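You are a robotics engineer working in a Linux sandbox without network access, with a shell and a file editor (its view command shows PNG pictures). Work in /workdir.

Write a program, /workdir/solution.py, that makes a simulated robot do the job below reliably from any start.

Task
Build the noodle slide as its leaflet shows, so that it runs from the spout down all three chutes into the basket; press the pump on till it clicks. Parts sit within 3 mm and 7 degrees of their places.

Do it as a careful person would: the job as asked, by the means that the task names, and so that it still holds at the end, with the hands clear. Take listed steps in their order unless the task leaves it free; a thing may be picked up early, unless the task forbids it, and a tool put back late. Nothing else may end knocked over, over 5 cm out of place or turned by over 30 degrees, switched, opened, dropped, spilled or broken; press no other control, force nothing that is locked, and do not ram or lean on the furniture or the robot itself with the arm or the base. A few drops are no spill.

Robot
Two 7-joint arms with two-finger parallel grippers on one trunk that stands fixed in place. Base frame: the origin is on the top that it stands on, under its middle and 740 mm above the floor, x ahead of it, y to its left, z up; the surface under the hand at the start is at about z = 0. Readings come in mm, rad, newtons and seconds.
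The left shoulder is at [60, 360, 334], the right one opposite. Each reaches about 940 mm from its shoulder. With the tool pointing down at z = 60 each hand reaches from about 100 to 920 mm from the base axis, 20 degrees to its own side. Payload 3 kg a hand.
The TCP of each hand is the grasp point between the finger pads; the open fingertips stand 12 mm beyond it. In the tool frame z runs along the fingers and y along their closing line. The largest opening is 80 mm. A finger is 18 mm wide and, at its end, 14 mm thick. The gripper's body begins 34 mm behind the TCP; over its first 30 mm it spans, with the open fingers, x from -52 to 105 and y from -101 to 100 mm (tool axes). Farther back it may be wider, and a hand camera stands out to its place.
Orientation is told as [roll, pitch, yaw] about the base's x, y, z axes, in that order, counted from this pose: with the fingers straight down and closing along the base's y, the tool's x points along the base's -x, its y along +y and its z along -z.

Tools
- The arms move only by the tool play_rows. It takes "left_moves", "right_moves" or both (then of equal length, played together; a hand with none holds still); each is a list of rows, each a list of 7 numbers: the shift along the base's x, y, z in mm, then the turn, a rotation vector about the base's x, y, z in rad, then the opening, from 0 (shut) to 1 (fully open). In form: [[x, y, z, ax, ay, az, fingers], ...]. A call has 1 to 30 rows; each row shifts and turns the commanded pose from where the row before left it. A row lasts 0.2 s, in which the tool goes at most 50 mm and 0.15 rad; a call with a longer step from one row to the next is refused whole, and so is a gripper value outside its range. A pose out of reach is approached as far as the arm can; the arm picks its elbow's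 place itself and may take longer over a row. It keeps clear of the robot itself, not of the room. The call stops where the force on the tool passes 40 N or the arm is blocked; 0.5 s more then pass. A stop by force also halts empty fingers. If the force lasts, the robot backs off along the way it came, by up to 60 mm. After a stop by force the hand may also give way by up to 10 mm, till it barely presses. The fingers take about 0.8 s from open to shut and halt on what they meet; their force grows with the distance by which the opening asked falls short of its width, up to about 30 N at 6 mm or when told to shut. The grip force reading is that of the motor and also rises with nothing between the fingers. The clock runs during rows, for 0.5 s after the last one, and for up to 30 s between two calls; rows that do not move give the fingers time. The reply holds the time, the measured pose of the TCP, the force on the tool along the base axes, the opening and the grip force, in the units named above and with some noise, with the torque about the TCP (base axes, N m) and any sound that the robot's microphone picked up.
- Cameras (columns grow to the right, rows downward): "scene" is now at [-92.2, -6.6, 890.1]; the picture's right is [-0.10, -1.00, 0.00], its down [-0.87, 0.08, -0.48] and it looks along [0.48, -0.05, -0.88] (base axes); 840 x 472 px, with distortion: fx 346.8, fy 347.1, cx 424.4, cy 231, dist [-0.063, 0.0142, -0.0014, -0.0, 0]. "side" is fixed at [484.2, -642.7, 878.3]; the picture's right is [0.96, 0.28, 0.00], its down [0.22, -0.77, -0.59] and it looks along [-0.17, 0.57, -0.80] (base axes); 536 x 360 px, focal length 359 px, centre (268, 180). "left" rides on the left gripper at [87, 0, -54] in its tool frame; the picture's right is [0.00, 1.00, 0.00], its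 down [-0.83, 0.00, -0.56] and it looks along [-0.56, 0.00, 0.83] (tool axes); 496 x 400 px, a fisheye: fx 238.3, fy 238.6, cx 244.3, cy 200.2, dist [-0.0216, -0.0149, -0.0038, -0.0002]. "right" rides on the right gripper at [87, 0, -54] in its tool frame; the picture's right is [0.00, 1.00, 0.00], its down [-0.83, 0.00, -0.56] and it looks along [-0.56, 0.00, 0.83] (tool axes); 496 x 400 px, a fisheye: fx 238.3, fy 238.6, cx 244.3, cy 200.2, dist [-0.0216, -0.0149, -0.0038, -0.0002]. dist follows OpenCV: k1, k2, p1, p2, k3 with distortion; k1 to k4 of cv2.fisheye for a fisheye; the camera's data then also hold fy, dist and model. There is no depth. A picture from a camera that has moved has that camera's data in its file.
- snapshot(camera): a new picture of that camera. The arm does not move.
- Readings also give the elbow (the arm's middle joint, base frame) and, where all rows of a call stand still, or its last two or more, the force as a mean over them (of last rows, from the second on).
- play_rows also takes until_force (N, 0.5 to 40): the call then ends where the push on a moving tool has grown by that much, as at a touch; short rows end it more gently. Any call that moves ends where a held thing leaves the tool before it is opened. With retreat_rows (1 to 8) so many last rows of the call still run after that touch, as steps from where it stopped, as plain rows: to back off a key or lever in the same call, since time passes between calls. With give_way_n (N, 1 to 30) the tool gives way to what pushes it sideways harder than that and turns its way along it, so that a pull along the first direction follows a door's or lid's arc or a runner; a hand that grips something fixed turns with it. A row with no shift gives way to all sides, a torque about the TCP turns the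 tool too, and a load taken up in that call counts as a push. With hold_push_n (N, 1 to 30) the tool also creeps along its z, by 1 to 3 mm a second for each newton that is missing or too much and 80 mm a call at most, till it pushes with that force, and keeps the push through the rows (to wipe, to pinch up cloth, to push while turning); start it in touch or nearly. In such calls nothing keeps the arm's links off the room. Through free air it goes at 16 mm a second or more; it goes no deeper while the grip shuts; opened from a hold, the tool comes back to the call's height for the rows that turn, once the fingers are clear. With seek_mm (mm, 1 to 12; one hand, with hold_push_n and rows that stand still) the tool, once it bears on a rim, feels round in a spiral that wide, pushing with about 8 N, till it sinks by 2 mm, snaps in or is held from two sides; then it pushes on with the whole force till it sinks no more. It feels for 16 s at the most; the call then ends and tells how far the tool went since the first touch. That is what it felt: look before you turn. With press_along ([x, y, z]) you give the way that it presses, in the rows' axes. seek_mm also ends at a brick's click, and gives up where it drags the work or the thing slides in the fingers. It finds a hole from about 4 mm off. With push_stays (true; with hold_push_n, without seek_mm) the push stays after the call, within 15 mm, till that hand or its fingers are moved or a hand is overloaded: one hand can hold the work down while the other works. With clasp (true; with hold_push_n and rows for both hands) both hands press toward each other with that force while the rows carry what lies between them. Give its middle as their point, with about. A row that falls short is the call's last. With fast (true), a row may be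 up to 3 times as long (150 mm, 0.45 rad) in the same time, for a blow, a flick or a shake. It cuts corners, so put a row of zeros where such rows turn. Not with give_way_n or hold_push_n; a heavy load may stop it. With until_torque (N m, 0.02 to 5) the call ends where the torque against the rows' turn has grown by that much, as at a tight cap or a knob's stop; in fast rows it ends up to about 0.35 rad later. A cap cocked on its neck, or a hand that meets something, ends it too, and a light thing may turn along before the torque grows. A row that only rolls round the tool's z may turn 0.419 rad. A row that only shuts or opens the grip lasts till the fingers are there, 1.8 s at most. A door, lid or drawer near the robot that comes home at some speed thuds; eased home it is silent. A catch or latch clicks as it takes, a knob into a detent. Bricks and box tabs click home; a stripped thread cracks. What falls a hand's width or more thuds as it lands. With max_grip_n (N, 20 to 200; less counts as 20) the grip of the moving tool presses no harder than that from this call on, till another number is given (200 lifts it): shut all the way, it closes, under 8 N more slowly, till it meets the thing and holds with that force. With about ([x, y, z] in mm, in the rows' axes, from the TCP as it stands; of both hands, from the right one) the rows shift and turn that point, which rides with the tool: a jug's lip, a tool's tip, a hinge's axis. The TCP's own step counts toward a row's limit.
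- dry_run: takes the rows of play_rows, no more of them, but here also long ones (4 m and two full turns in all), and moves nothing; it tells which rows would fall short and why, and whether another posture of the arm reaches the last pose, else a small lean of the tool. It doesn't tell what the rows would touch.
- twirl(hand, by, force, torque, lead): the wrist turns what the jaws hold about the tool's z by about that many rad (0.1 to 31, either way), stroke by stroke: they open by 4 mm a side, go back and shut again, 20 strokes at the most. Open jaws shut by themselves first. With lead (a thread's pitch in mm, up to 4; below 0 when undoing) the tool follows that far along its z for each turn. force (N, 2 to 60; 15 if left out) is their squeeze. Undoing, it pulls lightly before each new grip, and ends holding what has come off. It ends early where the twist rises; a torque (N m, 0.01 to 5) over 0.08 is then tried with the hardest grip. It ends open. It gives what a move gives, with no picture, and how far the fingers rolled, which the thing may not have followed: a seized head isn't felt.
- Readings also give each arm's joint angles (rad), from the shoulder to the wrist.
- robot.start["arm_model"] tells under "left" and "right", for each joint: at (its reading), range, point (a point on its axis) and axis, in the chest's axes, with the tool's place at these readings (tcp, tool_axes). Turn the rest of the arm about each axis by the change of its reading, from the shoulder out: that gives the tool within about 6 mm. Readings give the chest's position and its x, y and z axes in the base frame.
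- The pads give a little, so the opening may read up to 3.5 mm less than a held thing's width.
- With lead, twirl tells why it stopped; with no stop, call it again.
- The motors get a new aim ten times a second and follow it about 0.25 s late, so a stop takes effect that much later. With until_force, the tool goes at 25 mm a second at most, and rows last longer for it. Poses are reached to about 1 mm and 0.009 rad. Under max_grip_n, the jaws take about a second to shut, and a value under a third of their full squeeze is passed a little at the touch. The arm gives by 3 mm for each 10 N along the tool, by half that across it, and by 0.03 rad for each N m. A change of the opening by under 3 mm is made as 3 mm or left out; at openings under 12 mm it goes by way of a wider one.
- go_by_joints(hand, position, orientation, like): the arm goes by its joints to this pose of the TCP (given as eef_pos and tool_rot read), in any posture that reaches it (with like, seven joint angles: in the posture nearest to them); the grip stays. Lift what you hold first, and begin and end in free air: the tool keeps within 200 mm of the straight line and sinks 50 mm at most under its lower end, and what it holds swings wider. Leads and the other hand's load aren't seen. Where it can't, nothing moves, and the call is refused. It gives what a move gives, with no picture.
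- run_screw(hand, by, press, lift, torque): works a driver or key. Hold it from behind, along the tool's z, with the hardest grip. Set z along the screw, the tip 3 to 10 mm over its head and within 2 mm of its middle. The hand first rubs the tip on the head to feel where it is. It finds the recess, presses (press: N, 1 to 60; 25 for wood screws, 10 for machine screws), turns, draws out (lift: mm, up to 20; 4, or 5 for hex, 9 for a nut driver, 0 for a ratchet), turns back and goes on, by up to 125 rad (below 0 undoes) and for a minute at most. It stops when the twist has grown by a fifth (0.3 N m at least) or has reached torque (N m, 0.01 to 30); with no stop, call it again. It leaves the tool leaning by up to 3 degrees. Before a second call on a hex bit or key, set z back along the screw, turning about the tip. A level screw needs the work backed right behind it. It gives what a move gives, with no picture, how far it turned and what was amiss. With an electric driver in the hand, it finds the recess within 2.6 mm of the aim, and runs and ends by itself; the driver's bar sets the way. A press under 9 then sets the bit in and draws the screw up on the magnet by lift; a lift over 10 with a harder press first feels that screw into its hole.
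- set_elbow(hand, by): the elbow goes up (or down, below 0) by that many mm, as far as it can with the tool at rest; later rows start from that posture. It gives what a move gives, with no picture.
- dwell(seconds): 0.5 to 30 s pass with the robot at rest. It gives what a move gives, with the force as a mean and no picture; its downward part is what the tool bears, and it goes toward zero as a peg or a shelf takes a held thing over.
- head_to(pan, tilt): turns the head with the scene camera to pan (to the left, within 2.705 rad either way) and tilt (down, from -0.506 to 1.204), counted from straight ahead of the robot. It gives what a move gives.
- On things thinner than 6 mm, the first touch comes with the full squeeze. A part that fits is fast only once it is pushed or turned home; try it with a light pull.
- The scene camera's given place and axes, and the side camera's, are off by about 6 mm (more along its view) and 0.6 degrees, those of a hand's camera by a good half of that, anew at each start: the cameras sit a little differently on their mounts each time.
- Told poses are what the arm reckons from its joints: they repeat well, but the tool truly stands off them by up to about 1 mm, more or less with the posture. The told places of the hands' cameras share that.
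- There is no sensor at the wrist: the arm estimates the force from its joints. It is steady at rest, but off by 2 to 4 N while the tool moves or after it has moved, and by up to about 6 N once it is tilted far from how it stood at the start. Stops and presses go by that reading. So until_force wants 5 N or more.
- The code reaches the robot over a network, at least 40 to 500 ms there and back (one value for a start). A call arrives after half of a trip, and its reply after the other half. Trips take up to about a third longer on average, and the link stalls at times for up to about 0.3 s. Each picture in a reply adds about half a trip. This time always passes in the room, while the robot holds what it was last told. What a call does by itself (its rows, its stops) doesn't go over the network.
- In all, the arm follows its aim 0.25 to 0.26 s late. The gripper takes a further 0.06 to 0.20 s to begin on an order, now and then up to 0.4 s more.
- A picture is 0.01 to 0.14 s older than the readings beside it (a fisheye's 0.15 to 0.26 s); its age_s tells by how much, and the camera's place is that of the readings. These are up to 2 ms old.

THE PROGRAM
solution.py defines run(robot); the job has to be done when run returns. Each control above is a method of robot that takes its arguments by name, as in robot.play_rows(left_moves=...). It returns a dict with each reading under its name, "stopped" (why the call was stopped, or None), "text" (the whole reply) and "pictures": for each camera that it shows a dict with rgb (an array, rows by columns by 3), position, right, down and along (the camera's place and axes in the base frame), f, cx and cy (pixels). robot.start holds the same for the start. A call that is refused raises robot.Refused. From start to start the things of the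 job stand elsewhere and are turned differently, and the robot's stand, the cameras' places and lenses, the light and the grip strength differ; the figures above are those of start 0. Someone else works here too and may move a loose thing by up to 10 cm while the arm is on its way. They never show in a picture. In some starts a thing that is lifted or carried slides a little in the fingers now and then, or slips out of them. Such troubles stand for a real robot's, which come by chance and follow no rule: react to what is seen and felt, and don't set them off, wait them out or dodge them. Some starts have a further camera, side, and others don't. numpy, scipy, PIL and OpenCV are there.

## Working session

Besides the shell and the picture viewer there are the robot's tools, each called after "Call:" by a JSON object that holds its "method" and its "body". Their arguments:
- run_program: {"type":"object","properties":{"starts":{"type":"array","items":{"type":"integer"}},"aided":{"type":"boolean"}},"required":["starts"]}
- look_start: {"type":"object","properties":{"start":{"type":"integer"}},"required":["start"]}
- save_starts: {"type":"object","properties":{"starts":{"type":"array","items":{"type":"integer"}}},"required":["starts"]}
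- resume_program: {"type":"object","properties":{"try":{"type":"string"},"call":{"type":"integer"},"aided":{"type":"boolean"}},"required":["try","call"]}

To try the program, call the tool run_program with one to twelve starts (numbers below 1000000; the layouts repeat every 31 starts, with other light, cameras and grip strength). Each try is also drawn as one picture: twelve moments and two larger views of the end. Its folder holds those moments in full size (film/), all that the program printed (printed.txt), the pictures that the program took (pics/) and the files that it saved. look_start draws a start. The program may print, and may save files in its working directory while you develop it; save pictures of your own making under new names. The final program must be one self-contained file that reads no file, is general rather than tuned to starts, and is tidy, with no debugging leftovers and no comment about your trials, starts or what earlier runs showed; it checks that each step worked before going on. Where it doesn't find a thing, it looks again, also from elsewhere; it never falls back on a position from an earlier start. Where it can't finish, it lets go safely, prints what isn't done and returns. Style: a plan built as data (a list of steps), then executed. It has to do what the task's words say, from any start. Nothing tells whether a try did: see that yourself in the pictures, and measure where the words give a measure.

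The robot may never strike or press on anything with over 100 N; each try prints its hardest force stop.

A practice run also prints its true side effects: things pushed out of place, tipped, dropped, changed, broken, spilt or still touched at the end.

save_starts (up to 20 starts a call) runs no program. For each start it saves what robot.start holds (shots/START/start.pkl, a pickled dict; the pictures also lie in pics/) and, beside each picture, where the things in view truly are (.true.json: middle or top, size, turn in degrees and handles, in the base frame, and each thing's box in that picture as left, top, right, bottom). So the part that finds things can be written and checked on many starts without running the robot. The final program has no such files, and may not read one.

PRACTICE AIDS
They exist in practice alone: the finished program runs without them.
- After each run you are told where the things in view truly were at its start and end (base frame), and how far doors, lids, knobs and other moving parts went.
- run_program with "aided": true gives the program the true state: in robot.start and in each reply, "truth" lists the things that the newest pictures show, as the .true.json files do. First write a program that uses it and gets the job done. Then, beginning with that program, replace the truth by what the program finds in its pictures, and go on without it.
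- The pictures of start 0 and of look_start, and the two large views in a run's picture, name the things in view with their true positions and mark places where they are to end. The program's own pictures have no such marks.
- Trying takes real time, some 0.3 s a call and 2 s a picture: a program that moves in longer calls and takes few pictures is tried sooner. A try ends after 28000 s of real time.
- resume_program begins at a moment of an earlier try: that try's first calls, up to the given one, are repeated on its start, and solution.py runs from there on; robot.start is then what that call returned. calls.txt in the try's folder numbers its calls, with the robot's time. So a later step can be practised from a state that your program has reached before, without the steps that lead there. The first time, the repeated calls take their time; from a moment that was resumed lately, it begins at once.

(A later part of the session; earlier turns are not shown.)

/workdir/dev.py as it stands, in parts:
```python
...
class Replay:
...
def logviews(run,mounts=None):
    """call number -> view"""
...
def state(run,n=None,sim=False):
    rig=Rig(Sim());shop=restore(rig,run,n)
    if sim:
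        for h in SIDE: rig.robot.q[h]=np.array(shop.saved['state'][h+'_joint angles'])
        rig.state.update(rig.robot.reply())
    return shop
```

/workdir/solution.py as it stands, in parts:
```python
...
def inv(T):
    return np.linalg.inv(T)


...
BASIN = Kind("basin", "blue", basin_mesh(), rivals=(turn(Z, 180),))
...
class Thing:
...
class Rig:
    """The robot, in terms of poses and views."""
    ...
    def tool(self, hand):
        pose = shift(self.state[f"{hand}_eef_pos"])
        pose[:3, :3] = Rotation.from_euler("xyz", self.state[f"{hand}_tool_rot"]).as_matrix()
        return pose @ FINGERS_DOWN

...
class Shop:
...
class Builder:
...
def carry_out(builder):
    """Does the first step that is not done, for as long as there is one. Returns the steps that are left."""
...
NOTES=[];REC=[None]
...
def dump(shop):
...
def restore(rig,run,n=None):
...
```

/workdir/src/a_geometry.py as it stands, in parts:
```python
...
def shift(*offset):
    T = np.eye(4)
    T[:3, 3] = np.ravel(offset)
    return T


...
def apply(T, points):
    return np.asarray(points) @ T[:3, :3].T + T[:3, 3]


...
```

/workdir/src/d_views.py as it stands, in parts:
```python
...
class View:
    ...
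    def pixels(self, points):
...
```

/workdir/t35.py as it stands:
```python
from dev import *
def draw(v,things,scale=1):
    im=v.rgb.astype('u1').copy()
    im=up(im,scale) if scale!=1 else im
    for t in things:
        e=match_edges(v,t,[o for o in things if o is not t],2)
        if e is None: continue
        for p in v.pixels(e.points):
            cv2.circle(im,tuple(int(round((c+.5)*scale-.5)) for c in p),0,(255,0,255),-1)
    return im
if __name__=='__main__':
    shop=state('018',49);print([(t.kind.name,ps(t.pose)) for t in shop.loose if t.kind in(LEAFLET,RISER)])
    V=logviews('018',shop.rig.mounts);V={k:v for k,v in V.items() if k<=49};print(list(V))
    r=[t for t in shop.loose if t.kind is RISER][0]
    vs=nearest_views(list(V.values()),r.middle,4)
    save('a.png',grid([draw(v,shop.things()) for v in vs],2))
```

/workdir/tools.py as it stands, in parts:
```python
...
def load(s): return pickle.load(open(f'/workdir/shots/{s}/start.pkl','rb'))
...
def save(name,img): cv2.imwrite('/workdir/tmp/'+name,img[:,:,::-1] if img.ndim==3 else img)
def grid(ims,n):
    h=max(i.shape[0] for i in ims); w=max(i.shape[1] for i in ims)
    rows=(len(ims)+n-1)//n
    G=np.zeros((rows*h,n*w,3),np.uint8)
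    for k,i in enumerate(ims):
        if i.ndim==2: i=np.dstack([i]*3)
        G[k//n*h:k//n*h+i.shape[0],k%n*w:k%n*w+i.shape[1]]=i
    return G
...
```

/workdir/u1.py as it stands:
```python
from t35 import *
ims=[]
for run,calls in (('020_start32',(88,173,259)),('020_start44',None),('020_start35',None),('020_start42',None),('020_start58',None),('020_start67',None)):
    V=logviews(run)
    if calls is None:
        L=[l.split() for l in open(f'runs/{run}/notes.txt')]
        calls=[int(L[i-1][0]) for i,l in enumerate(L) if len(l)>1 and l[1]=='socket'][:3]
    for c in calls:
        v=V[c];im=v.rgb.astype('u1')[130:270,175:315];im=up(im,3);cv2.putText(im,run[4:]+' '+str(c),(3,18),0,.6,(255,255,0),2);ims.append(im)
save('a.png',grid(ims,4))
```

View /workdir/tmp/a.png

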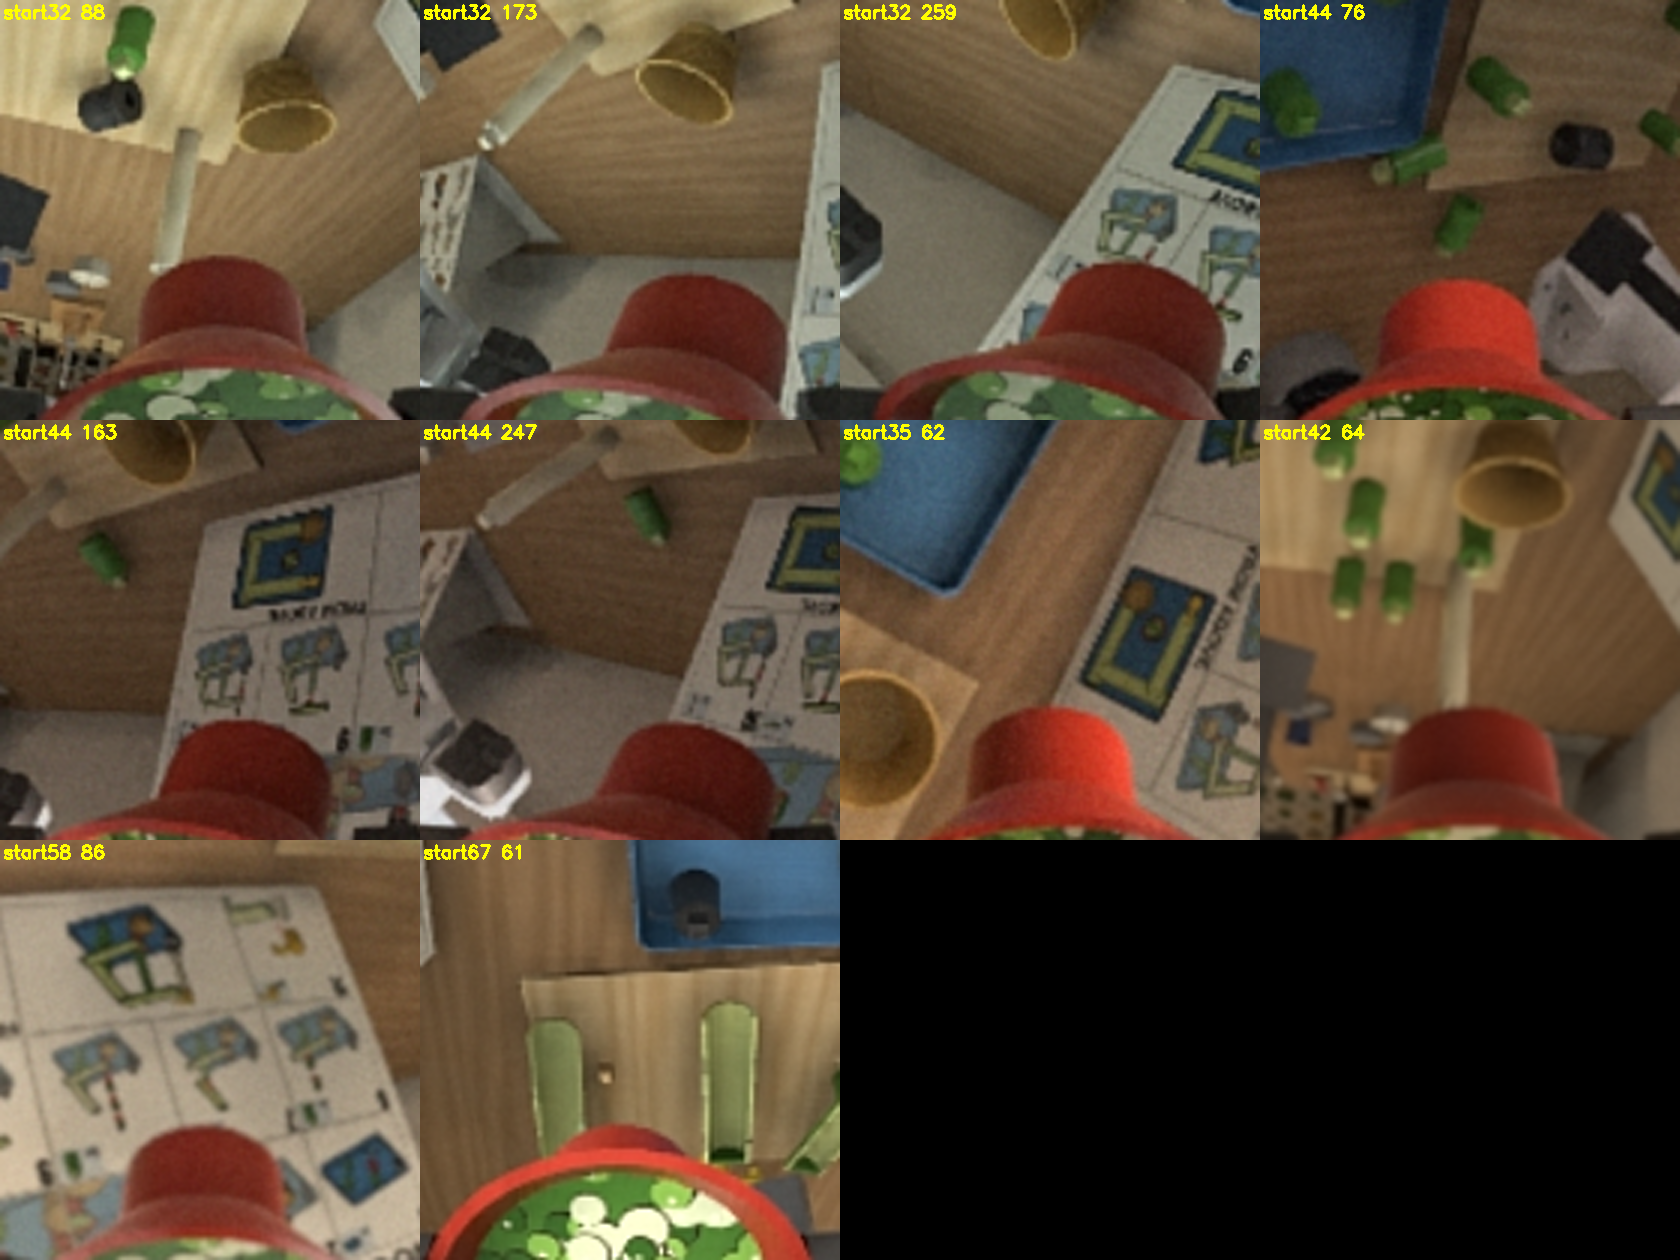

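```bash
cd /workdir; export OMP_NUM_THREADS=1 OPENBLAS_NUM_THREADS=1; sed -i 's/v=V\[c\];im=v.rgb.astype(.u1.)\[130:270,175:315\]/v=V[c-1];im=v.rgb.astype("u1")[130:270,175:315]/' u1.py; python u1.py
```

```text
(no output)
```

View /workdir/tmp/a.png

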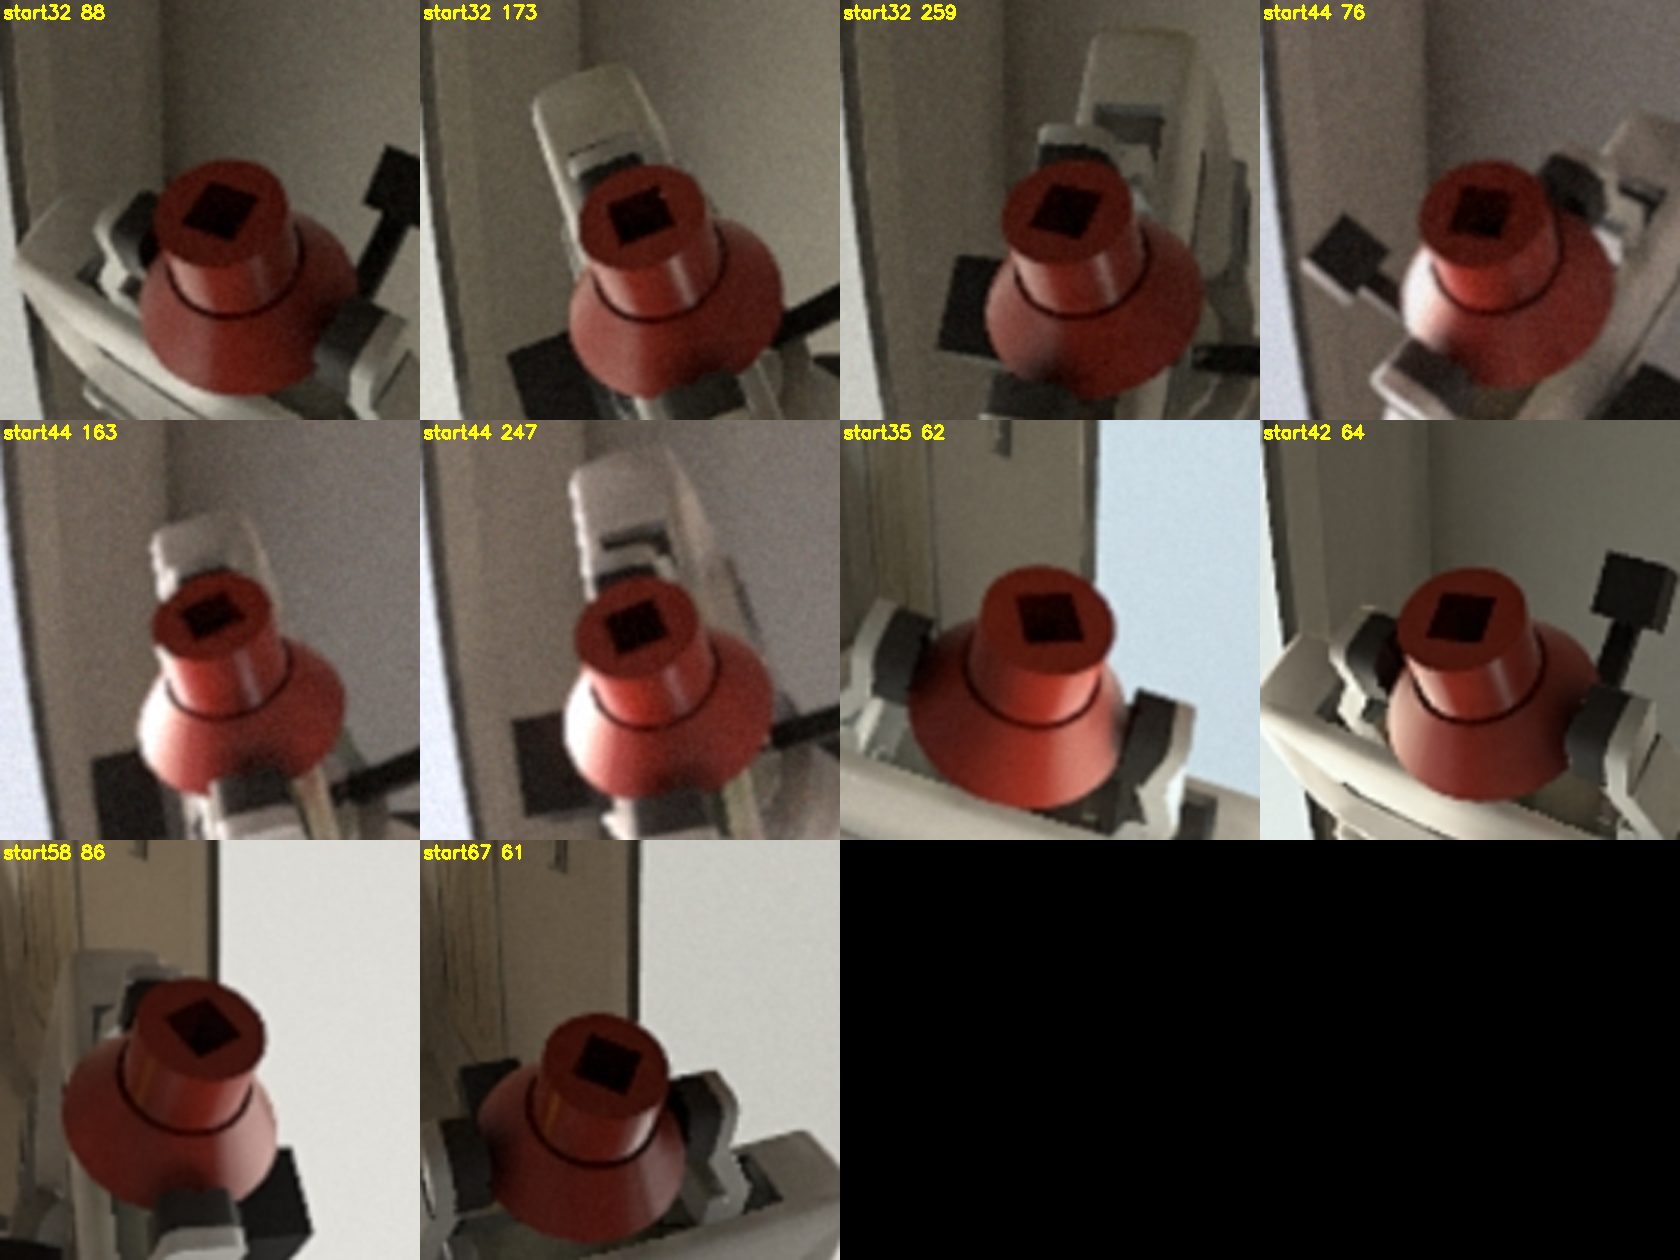

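```bash
cd /workdir; export OMP_NUM_THREADS=1 OPENBLAS_NUM_THREADS=1; grep -l seek_mm *.py src_old1/* runs/*/solution.py 2>/dev/null; cat t15.py; cat > u2.py <<'E'
from t35 import *
run,n,upto=sys.argv[1],int(sys.argv[2]),int(sys.argv[3])
R=Replay(run);R.n=n;R.log=R.log[:upto]
rig=Rig(R);shop=restore(rig,run,n);rig.state.update(shop.saved['state'])
OUT=[]
sh,sp=Shop.sight_held,Shop.sight_placed
def h(s,*v):
    before=s.rig.tool(s.hold.hand)@inv(s.hold.grasp.tool)
    r=sh(s,*v);OUT.append(('held',R.n,s.hold.part.kind.name,before,s.hold.part.pose,s.basin.pose));return r
def p(s,part,seat,v):
    r=sp(s,part,seat,v);OUT.append(('placed',R.n,part.kind.name,seat,part.pose,s.basin.pose));return r
Shop.sight_held,Shop.sight_placed=h,p
try: carry_out(Builder(shop))
except SystemExit as e: print(e)
print('\n'.join(NOTES[-8:]))
pickle.dump((OUT,rig.mounts),open(f'tmp/{run}_held.pkl','wb'))
E
(python u2.py 020_start32 75 125 &  python u2.py 020_start44 $(grep -m1 STEP runs/020_start44/notes.txt | cut -d' ' -f1) 115; wait)
```

```text
runs/011_start5/solution.py
from dev import *
STEPS=[s for s in PLAN if s.action=='fit']
def getworld(r): return world(r) if isinstance(r,int) else state(*r.split(':')[:1],*map(int,r.split(':')[1:]),sim=True)
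def upto(r,k):
    shop=getworld(r);B=Builder(shop)
    for st in STEPS[:k]:
        if B.is_done(st): continue
        part=min([p for p in shop.loose if p.kind is st.kind],key=lambda part: tilt_of(part.pose) // 10 * 1000 + np.linalg.norm(part.middle - shop.basin.middle))
        shop.loose.remove(part);part.pose=shop.seats(st)[0];shop.stacks[st.site].append(part)
    return shop,B,STEPS[k]
log ends
97    placed <0.8 0.9 14.5|1.7 3.7 -0.7> 0.40 [13.0 12.0 14.0 40.0]
100    held seen <0.8 0.1 -0.5|-1.6 -2.7 0.4> 0.49 1
100    basin seen <0.1 -0.3 0.0|0.0 0.0 -0.1> 0.35
106    lowered [0.8 0.5 12.4 0.2 0.0 -0.3] [-0.7 -1.9 1.2]
108    placed <2.2 0.2 13.9|0.1 -0.1 0.5> 0.23 [11.0 13.0 17.0 23.0]
111    held seen <-0.2 0.0 -1.4|-2.7 -0.2 1.3> 0.43 1
111    basin seen <0.1 -0.0 -0.3|-0.0 -0.0 0.1> 0.36
114    lowered [0.2 0.4 13.1 0.1 0.0 0.1] [0.2 -1.1 1.6]
log ends
112    lowered [0.3 0.7 13.9 -0.1 0.1 0.1] [-0.8 1.4 3.7]
114    placed <2.2 0.1 13.9|-0.3 0.0 -1.8> 0.31 [7.0 7.0 7.0 31.0]
117    held seen <0.3 1.7 -3.7|-6.5 1.4 5.4> 0.43 19
117    basin seen <-0.1 0.4 0.1|-0.0 0.0 -0.0> 0.36
120    lowered [0.1 -0.1 14.4 0.3 0.1 0.1] [0.6 0.1 2.8]
122    placed <-0.1 -0.1 9.0|0.3 -0.5 -0.5> 0.16 [12.0 12.0 16.0 12.0]
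125    held seen <0.3 -0.5 0.9|-0.8 0.5 1.5> 0.32 19
125    basin seen <0.0 -0.6 -0.3|0.0 -0.0 0.1> 0.41
```

```bash
cd /workdir; export OMP_NUM_THREADS=1 OPENBLAS_NUM_THREADS=1; grep -n -B3 -A12 seek_mm runs/011_start5/solution.py | head -60; cat runs/011_start5/notes.txt 2>/dev/null | tail -20; cat > u3.py <<'E'
from t35 import *
ims=[]
for run in ('020_start32','020_start44'):
    OUT,M=pickle.load(open(f'tmp/{run}_held.pkl','rb'));V=logviews(run,M)
    for what,n,name,before,pose,basin in OUT[2:6]:
        v=V[n];im=draw(v,[Thing(KN[name],pose),Thing(BASIN,basin)],2)[300:760,280:700].copy();cv2.putText(im,f'{run[4:]} {what} {n}',(3,18),0,.6,(255,255,0),2);ims.append(im)
save('a.png',grid(ims,4))
E
python u3.py
```

```text
1788-            if strat=='A': r=rig.play(h,[T]*15,hold_push_n=8)
1789-            if strat=='B': r=rig.play(h,[T]*15,hold_push_n=8,give_way_n=2)
1790-            if strat=='C': r=rig.play(h,[T]*2+wig(7,1),hold_push_n=6)
1791:            if strat=='D': r=rig.play(h,[T]*5,hold_push_n=8,seek_mm=3)
1792-            rep(strat+str(e),r,t0)
1793-            if strat=='D' and e[0]==2.2: print(r['text'][:400],list(r)[:8])
1794-        rig.slide(h,raised(rig.tool(h),20),5);rig.settle(h,raised(T0,16));rig.play(h,[rig.tool(h)]*10,hold_push_n=6)
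1795-        rig.fingers(h,44);rig.settle(h,T0);rig.fingers(h,0)
1796-def run(robot): dev_run(robot,body)
104    stop: stopped in row 5 (right hand): it sank and bears again, or is held from two sides; the com
114    stop: stopped in row 5 (right hand): it sank and bears again, or is held from two sides; the com
120    stop: stopped in row 5 (right hand): it sank and bears again, or is held from two sides; the com
123    stop: stopped in row 5 (right hand): it sank and bears again, or is held from two sides; the com
```

View /workdir/tmp/a.png

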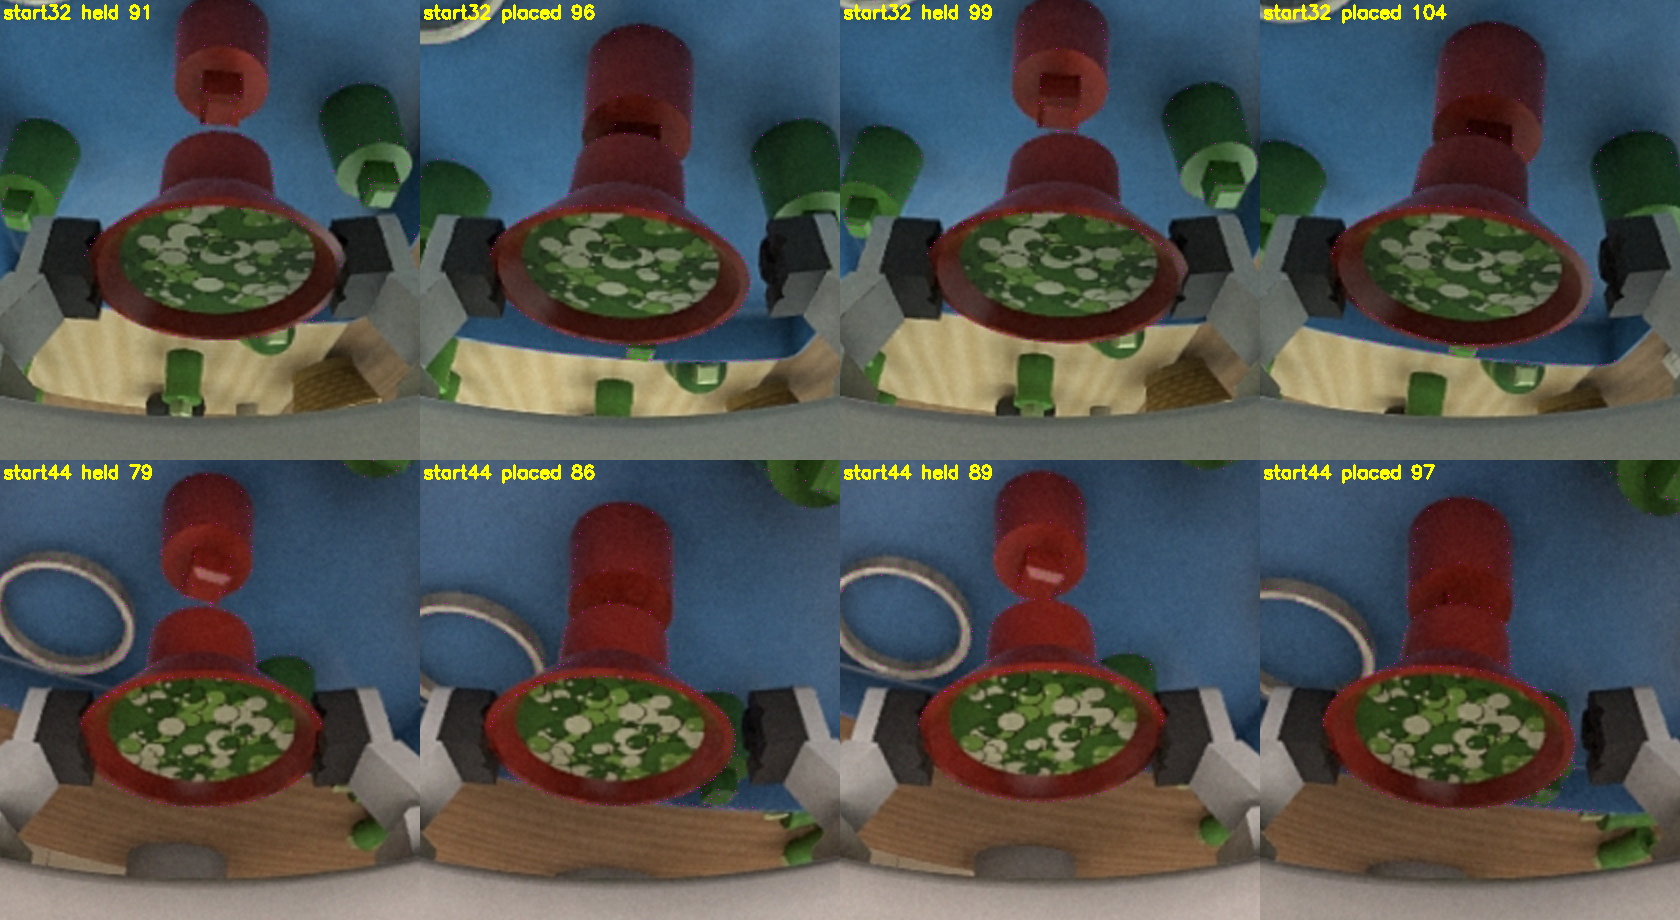

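```bash
cd /workdir; export OMP_NUM_THREADS=1 OPENBLAS_NUM_THREADS=1; cat > u3.py <<'E'
from t35 import *
ims=[]
def lines(v,polys,box,s):
    x0,y0,x1,y1=box;im=up(v.rgb.astype('u1')[y0:y1,x0:x1].copy(),s)
    im=np.clip(im.astype(float)*1.6,0,255).astype('u1')
    for P in polys:
        p=(v.pixels(P)-[x0,y0]+.5)*s-.5
        cv2.polylines(im,[np.int32(p*16)],True,(0,255,255),1,cv2.LINE_AA,4)
    return im
sq=lambda r,z:np.array([[r,r,z],[-r,r,z],[-r,-r,z],[r,-r,z]])
ci=lambda r,z:np.array([[r*np.cos(a),r*np.sin(a),z] for a in np.linspace(0,6.283,40)])
for run in ('020_start32','020_start44'):
    OUT,M=pickle.load(open(f'tmp/{run}_held.pkl','rb'));V=logviews(run,M)
    what,n,name,before,pose,basin=OUT[1]
    ims.append(lines(V[n-1],[apply(pose,P) for P in (sq(6.4,0),ci(13.9,0),ci(26.9,34.3))],(195,160,305,270),5))
    for what,n,name,before,pose,basin in OUT[2:4]:
        post=basin@shift(-30,8,36)
        ims.append(lines(V[n],[apply(pose,P) for P in (ci(13.9,0),ci(26.9,34.3))]+[apply(post,P) for P in(sq(6,0),sq(6,12.5),ci(15.45,0))],(195,160,305,270),5))
save('a.png',grid(ims,3))
E
python u3.py
```

```text
(no output)
```

View /workdir/tmp/a.png

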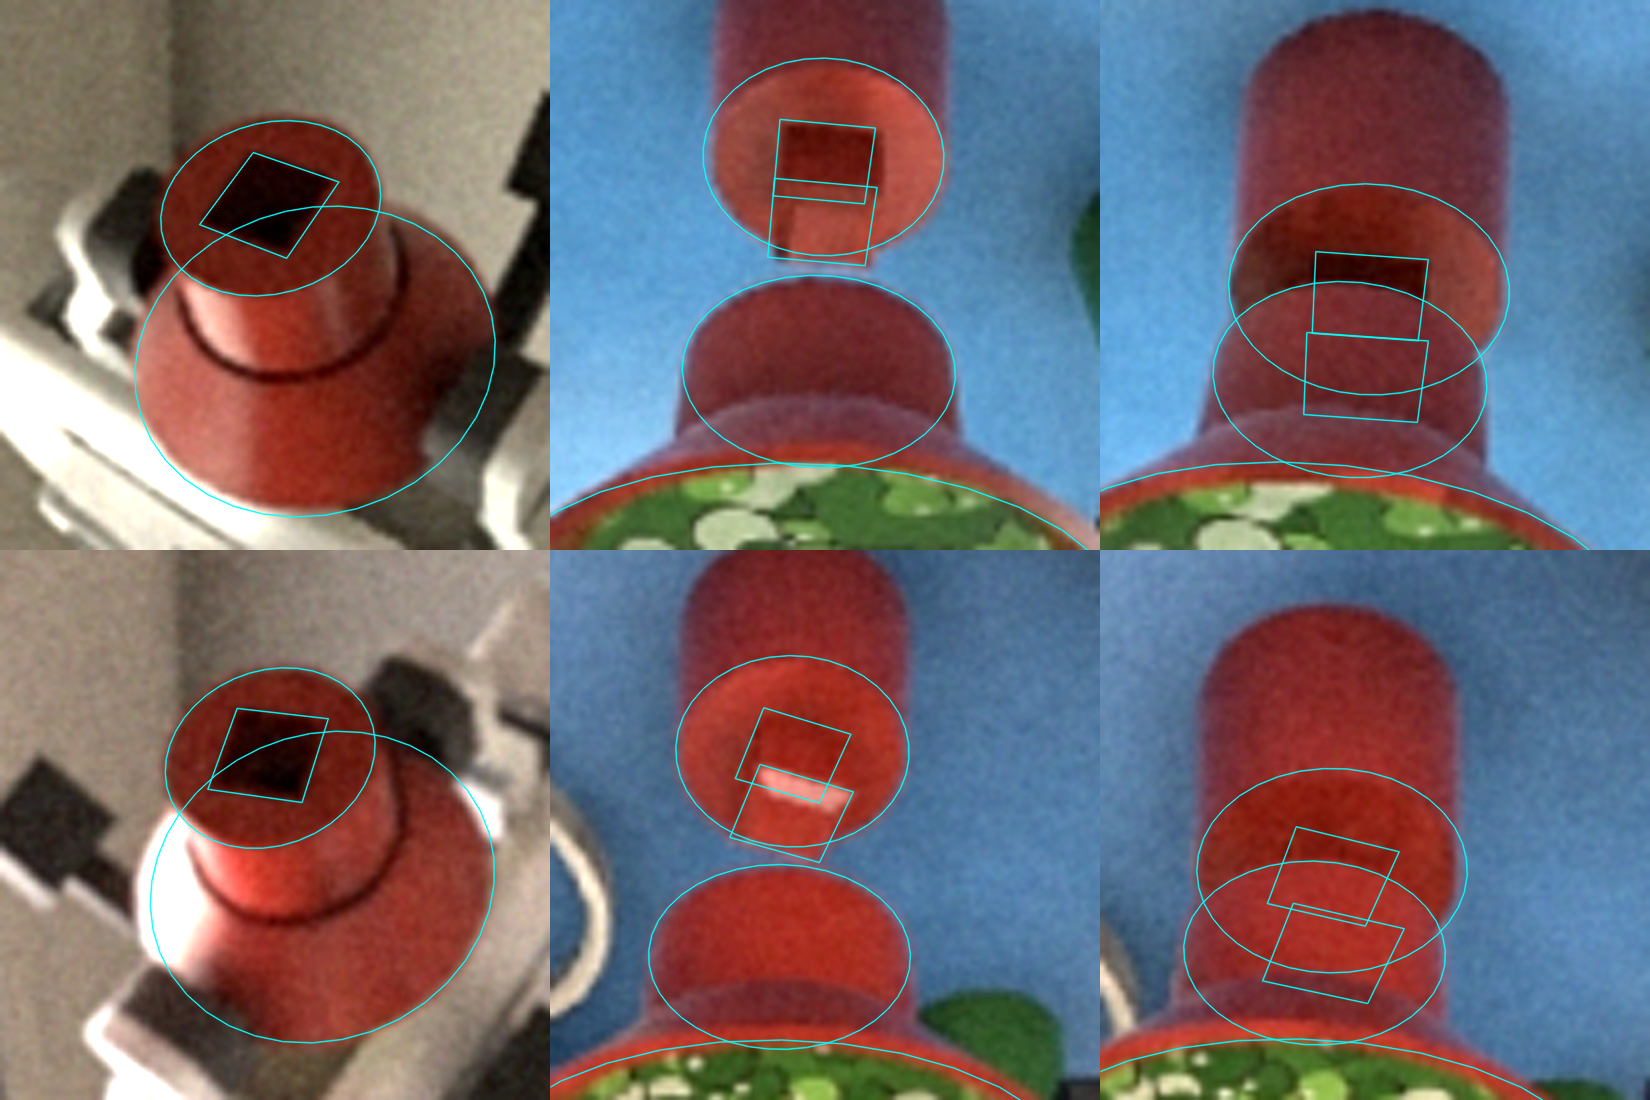

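```bash
cd /workdir; for r in 010_start5 011_start5 012_start5; do echo == $r; grep -v "^ *$" runs/$r/printed.txt | cut -c1-260 | head -48; done; sed -n 1768,1790p runs/011_start5/solution.py
```

```text
== 010_start5
Traceback (most recent call last):
  File "solution.py", line 1767, in dev_run
    try: body(rec)
         ~~~~^^^^^
  File "solution.py", line 1776, in body
    B.carry_out(st)
    ~~~~~~~~~~~^^^^
  File "solution.py", line 1712, in carry_out
    self.take(step)
    ~~~~~~~~~^^^^^^
  File "solution.py", line 1627, in take
    self.shop.sight_loose(part, self.rig.look(hand))
    ~~~~~~~~~~~~~~~~~~~~~^^^^^^^^^^^^^^^^^^^^^^^^^^^
  File "solution.py", line 1549, in sight_loose
    raise Trouble(f"the {part.kind.name} is not where it was")
<run_path>.Trouble: the joint is not where it was
calls 111 pics 28 cpu 23 clock [232.4]
== 011_start5
A(0, 0, 0) [-0.2 0.4 0.2 -0.1 -0.1 0.0] F [-1.9 -2.8 7.4] Tz 0.0 dt 4 
A(1.2, 0, 0) [0.6 0.7 11.0 -0.1 0.4 0.1] F [-3.6 -1.2 8.8] Tz 0.21 dt 4 
A(2.2, 0, 0) [1.9 0.3 12.0 0.1 0.3 0.2] F [-4.3 -2.8 9.0] Tz 0.05 dt 4 
A(0, 0, 3) [0.6 1.2 10.9 -0.1 0.3 2.8] F [-0.9 -4.1 7.9] Tz -0.19 dt 4 
A(0, 0, 6) [0.3 1.1 11.3 0.3 -0.3 6.0] F [0.8 -2.6 8.2] Tz -0.08 dt 4 
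A(1, 1, 4) [0.9 1.5 11.2 -0.2 0.3 4.0] F [-2.0 -3.7 10.4] Tz -0.01 dt 4 
B(0, 0, 0) [0.0 0.8 0.3 -1.0 -0.1 -1.1] F [-2.0 0.7 6.0] Tz -0.09 dt 4 
B(1.2, 0, 0) [0.5 -0.1 0.5 -0.5 0.8 1.2] F [1.2 -0.1 7.2] Tz -0.1 dt 4 
B(2.2, 0, 0) [1.9 0.9 12.6 -0.2 0.9 -0.0] F [-2.5 -1.2 6.3] Tz 0.06 dt 4 
B(0, 0, 3) [-0.4 -0.5 5.1 -0.6 0.1 2.6] F [-1.1 -1.2 4.5] Tz -0.15 dt 4 
B(0, 0, 6) [-0.4 -0.9 11.6 -0.7 0.1 6.2] F [-0.8 -0.2 7.1] Tz -0.06 dt 4 
B(1, 1, 4) [1.0 0.0 11.1 -1.6 1.3 2.4] F [-0.2 -0.3 7.2] Tz -0.15 dt 4 
C(0, 0, 0) [0.3 0.8 2.5 -0.1 0.4 -1.0] F [1.7 -3.4 5.2] Tz -0.5 dt 7 
C(1.2, 0, 0) [1.1 0.1 13.2 0.2 -0.5 0.2] F [-0.6 -1.3 0.8] Tz -0.14 dt 7 
C(2.2, 0, 0) [1.9 0.2 10.4 0.2 0.6 -0.3] F [-2.3 -0.4 4.6] Tz 0.09 dt 7 
C(0, 0, 3) [0.5 0.2 2.5 0.3 -0.1 2.2] F [2.0 -3.3 5.2] Tz -0.58 dt 7 
C(0, 0, 6) [-1.0 0.4 9.0 0.2 -0.2 5.5] F [0.6 -0.4 -0.3] Tz -0.33 dt 7 
C(1, 1, 4) [0.7 0.9 13.3 0.3 0.1 3.5] F [-0.9 -1.0 5.9] Tz 0.08 dt 7 
D(0, 0, 0) [1.4 -0.8 1.8 0.7 0.1 0.6] F [0.9 -2.8 1.7] Tz -0.03 dt 6 stopped in row 5 (right hand): it sank and bears again, or is held from two sides; the commanded pose is now the measured one
D(1.2, 0, 0) [2.4 -4.2 0.5 0.4 0.0 1.8] F [-0.6 3.6 9.6] Tz 0.0 dt 18 
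D(2.2, 0, 0) [3.9 0.8 -7.8 -0.3 0.7 3.4] F [2.3 0.6 7.9] Tz 0.19 dt 19 
time: 467.7
left_eef_pos: [379.8, 512.5, 450.0]
left_tool_rot: [-0.002, 0.0, 0.004]
left_wrist_force: [0.7, 0.5, -0.5]
left_mean force: [0.67, 0.53, -0.48]
left_wrist_torque: [0.14, 0.0, -0.05]
left_grip_width: 79.9
left_gripper_force: 0.1
left_joint angles: [-0.431, -0.651, -0.01, 2.377, -0.007, 1.415, -0.435]
left_elbow: [-55.1, 308.0, 635.0]
right_eef_pos: [262.6, 51.2, 63.1]
right_tool_rot: [0 ['stopped', 'text', 'time', 'left_eef_pos', 'left_tool_rot', 'left_wrist_force', 'left_mean force', 'left_wrist_torque']
D(0, 0, 3) [1.0 4.2 -17.5 -1.1 0.6 4.5] F [-1.2 -0.4 0.3] Tz -0.01 dt 9 stopped in row 5 (right hand): it sank and bears again, or is held from two sides; the commanded pose is now the measured one
D(0, 0, 6) [5.7 3.6 -20.8 -0.2 0.7 5.9] F [-0.8 -0.4 2.6] Tz -0.19 dt 11 stopped in row 5 (right hand): it sank and bears again, or is held from two sides; the commanded pose is now the measured one
D(1, 1, 4) [4.3 6.6 -35.5 -0.5 0.6 3.8] F [-0.1 -1.0 1.4] Tz -0.03 dt 9 stopped in row 5 (right hand): it sank and bears again, or is held from two sides; the commanded pose is now the measured one
calls 132 pics 0 cpu 0 clock [522.6]
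== 012_start5
E(0, 0, 0) [-0.1 0.9 0.1 -0.1 -0.4 0.1] [-4.0 -8.0 19.0] -0.13 
E(1.2, 0, 0) [0.8 1.2 10.9 -0.1 0.2 0.1] [-3.0 -5.0 20.0] -0.07 
E(0, -1.2, 0) [0.1 0.1 -0.1 0.0 -0.2 0.0] [-4.0 -5.0 19.0] -0.22 
E(-2.2, 0, 0) [-1.1 0.7 -0.1 0.2 -0.1 -0.1] [-2.0 -9.0 21.0] 0.23 
E(0, 0, 3) [0.7 0.7 10.7 -0.0 0.2 2.4] [-4.0 -5.0 19.0] -0.18 
E(0, 0, -6) [0.3 0.3 11.4 -0.2 -0.0 -5.8] [1.0 -6.0 20.0] 0.11 
E(1, 1, -4) [1.6 1.6 11.5 -0.2 0.0 -3.6] [-1.0 -5.0 18.0] -0.05 
F(0, 0, 0) [0.1 -0.2 -0.1 0.3 0.2 -0.1] [-2.0 -5.0 20.0] -0.01 
F(1.2, 0, 0) [0.6 0.4 -0.2 0.1 -0.2 -0.1] [-2.0 -2.0 17.0] -0.05 
F(0, -1.2, 0) [0.5 0.1 -0.4 0.3 -0.1 -0.0] [-1.0 -4.0 18.0] 0.04 
F(-2.2, 0, 0) [-0.4 0.2 11.0 0.1 -0.2 -0.1] [1.0 -4.0 18.0] 0.01 
F(0, 0, 3) [0.1 -0.2 -0.1 0.8 -0.2 3.0] [-0.0 -4.0 17.0] 0.05 
F(0, 0, -6) [0.7 0.5 11.1 -0.3 0.5 -5.5] [1.0 -3.0 16.0] -0.07 
   back [0.4 0.8 11.1 -0.5 -0.2 -0.1] [-3.0 -6.0 17.0] -0.02 
F(1, 1, -4) [1.1 1.5 10.9 -1.6 1.6 -3.3] [3.0 -3.0 18.0] 0.09 
at 7.6 G(0, 0, 0) [0.4 0.3 12.6 -0.0 0.1 -0.0] [-1.0 -3.0 7.0] 0.15 
at 7.1 G(1.2, 0, 0) [0.7 0.1 11.9 0.1 -0.4 -0.1] [1.0 -1.0 5.0] -0.01 
at 7.2 G(0, -1.2, 0) [0.2 -0.4 11.9 0.1 -0.4 -0.1] [-3.0 -4.0 7.0] -0.1 
at 12.7 G(-2.2, 0, 0) [0.3 0.4 11.4 0.0 -0.2 -0.2] [-0.0 -2.0 5.0] -0.15 
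at 11.3 G(0, 0, 3) [-0.2 0.2 10.4 -0.0 0.1 0.5] [1.0 -2.0 4.0] -0.21 
at 12.2 G(0, 0, -6) [-0.4 0.2 11.9 0.0 0.0 0.1] [-2.0 -1.0 4.0] 0.08 
at 12.1 G(1, 1, -4) [0.5 0.3 12.2 -0.1 0.0 0.3] [-0.0 -1.0 3.0] 0.05 
calls 264 pics 7 cpu 1 clock [611.3]
    except Exception: traceback.print_exc();NOTES.append(traceback.format_exc())
    print('calls',rec.n,'pics',sum(c[0]=='snapshot' for c in rec.log),'cpu %.0f'%(time.process_time()-t0),'clock',[c[2]['time'] for c in rec.log if 'time' in c[2] and not isinstance(c[2],str)][-1:])
    pickle.dump((dict(robot.start),rec.log),open('log.pkl','wb'));open('notes.txt','w').write('\n'.join(NOTES)+'\n')
VERBOSE=True
def resumed(robot):
    S=pickle.load(open('/workdir/shots/0/start.pkl','rb'))
    robot.start={**S,**robot.start};return Rig(robot)
def body(robot):
    global VERBOSE
    rig=resumed(robot);h='right';VERBOSE=False
    T=rig.tool(h);rig.fingers(h,44);rig.slide(h,raised(T,-12),3);rig.fingers(h,0);T0=rig.tool(h)
    def rep(tag,r,t0):
        print(tag,ps(step_between(T0,rig.tool(h))*[1,1,1,57,57,57]),'F',ps(rig.force(h)),'Tz',r[h+'_wrist_torque'][2],'dt %.0f'%(r['time']-t0),(r['stopped'] or '')[:150])
    def wig(amp,step):
        seq=np.r_[np.arange(step,amp+.01,step),np.arange(amp-step,-amp-.01,-step),np.arange(-amp+step,.01,step)]
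        return [nudged(rig.tool(h),np.r_[0,0,0,0,0,np.radians(a)]) for a in seq]
    for strat in 'ABCD':
        for e in ((0,0,0),(1.2,0,0),(2.2,0,0),(0,0,3),(0,0,6),(1,1,4)):
            rig.slide(h,raised(rig.tool(h),20),5)
            rig.settle(h,nudged(T0,np.r_[e[0],e[1],16,0,0,np.radians(e[2])]));t0=rig.state['time'];T=rig.tool(h)
            if strat=='A': r=rig.play(h,[T]*15,hold_push_n=8)
            if strat=='B': r=rig.play(h,[T]*15,hold_push_n=8,give_way_n=2)
            if strat=='C': r=rig.play(h,[T]*2+wig(7,1),hold_push_n=6)
```

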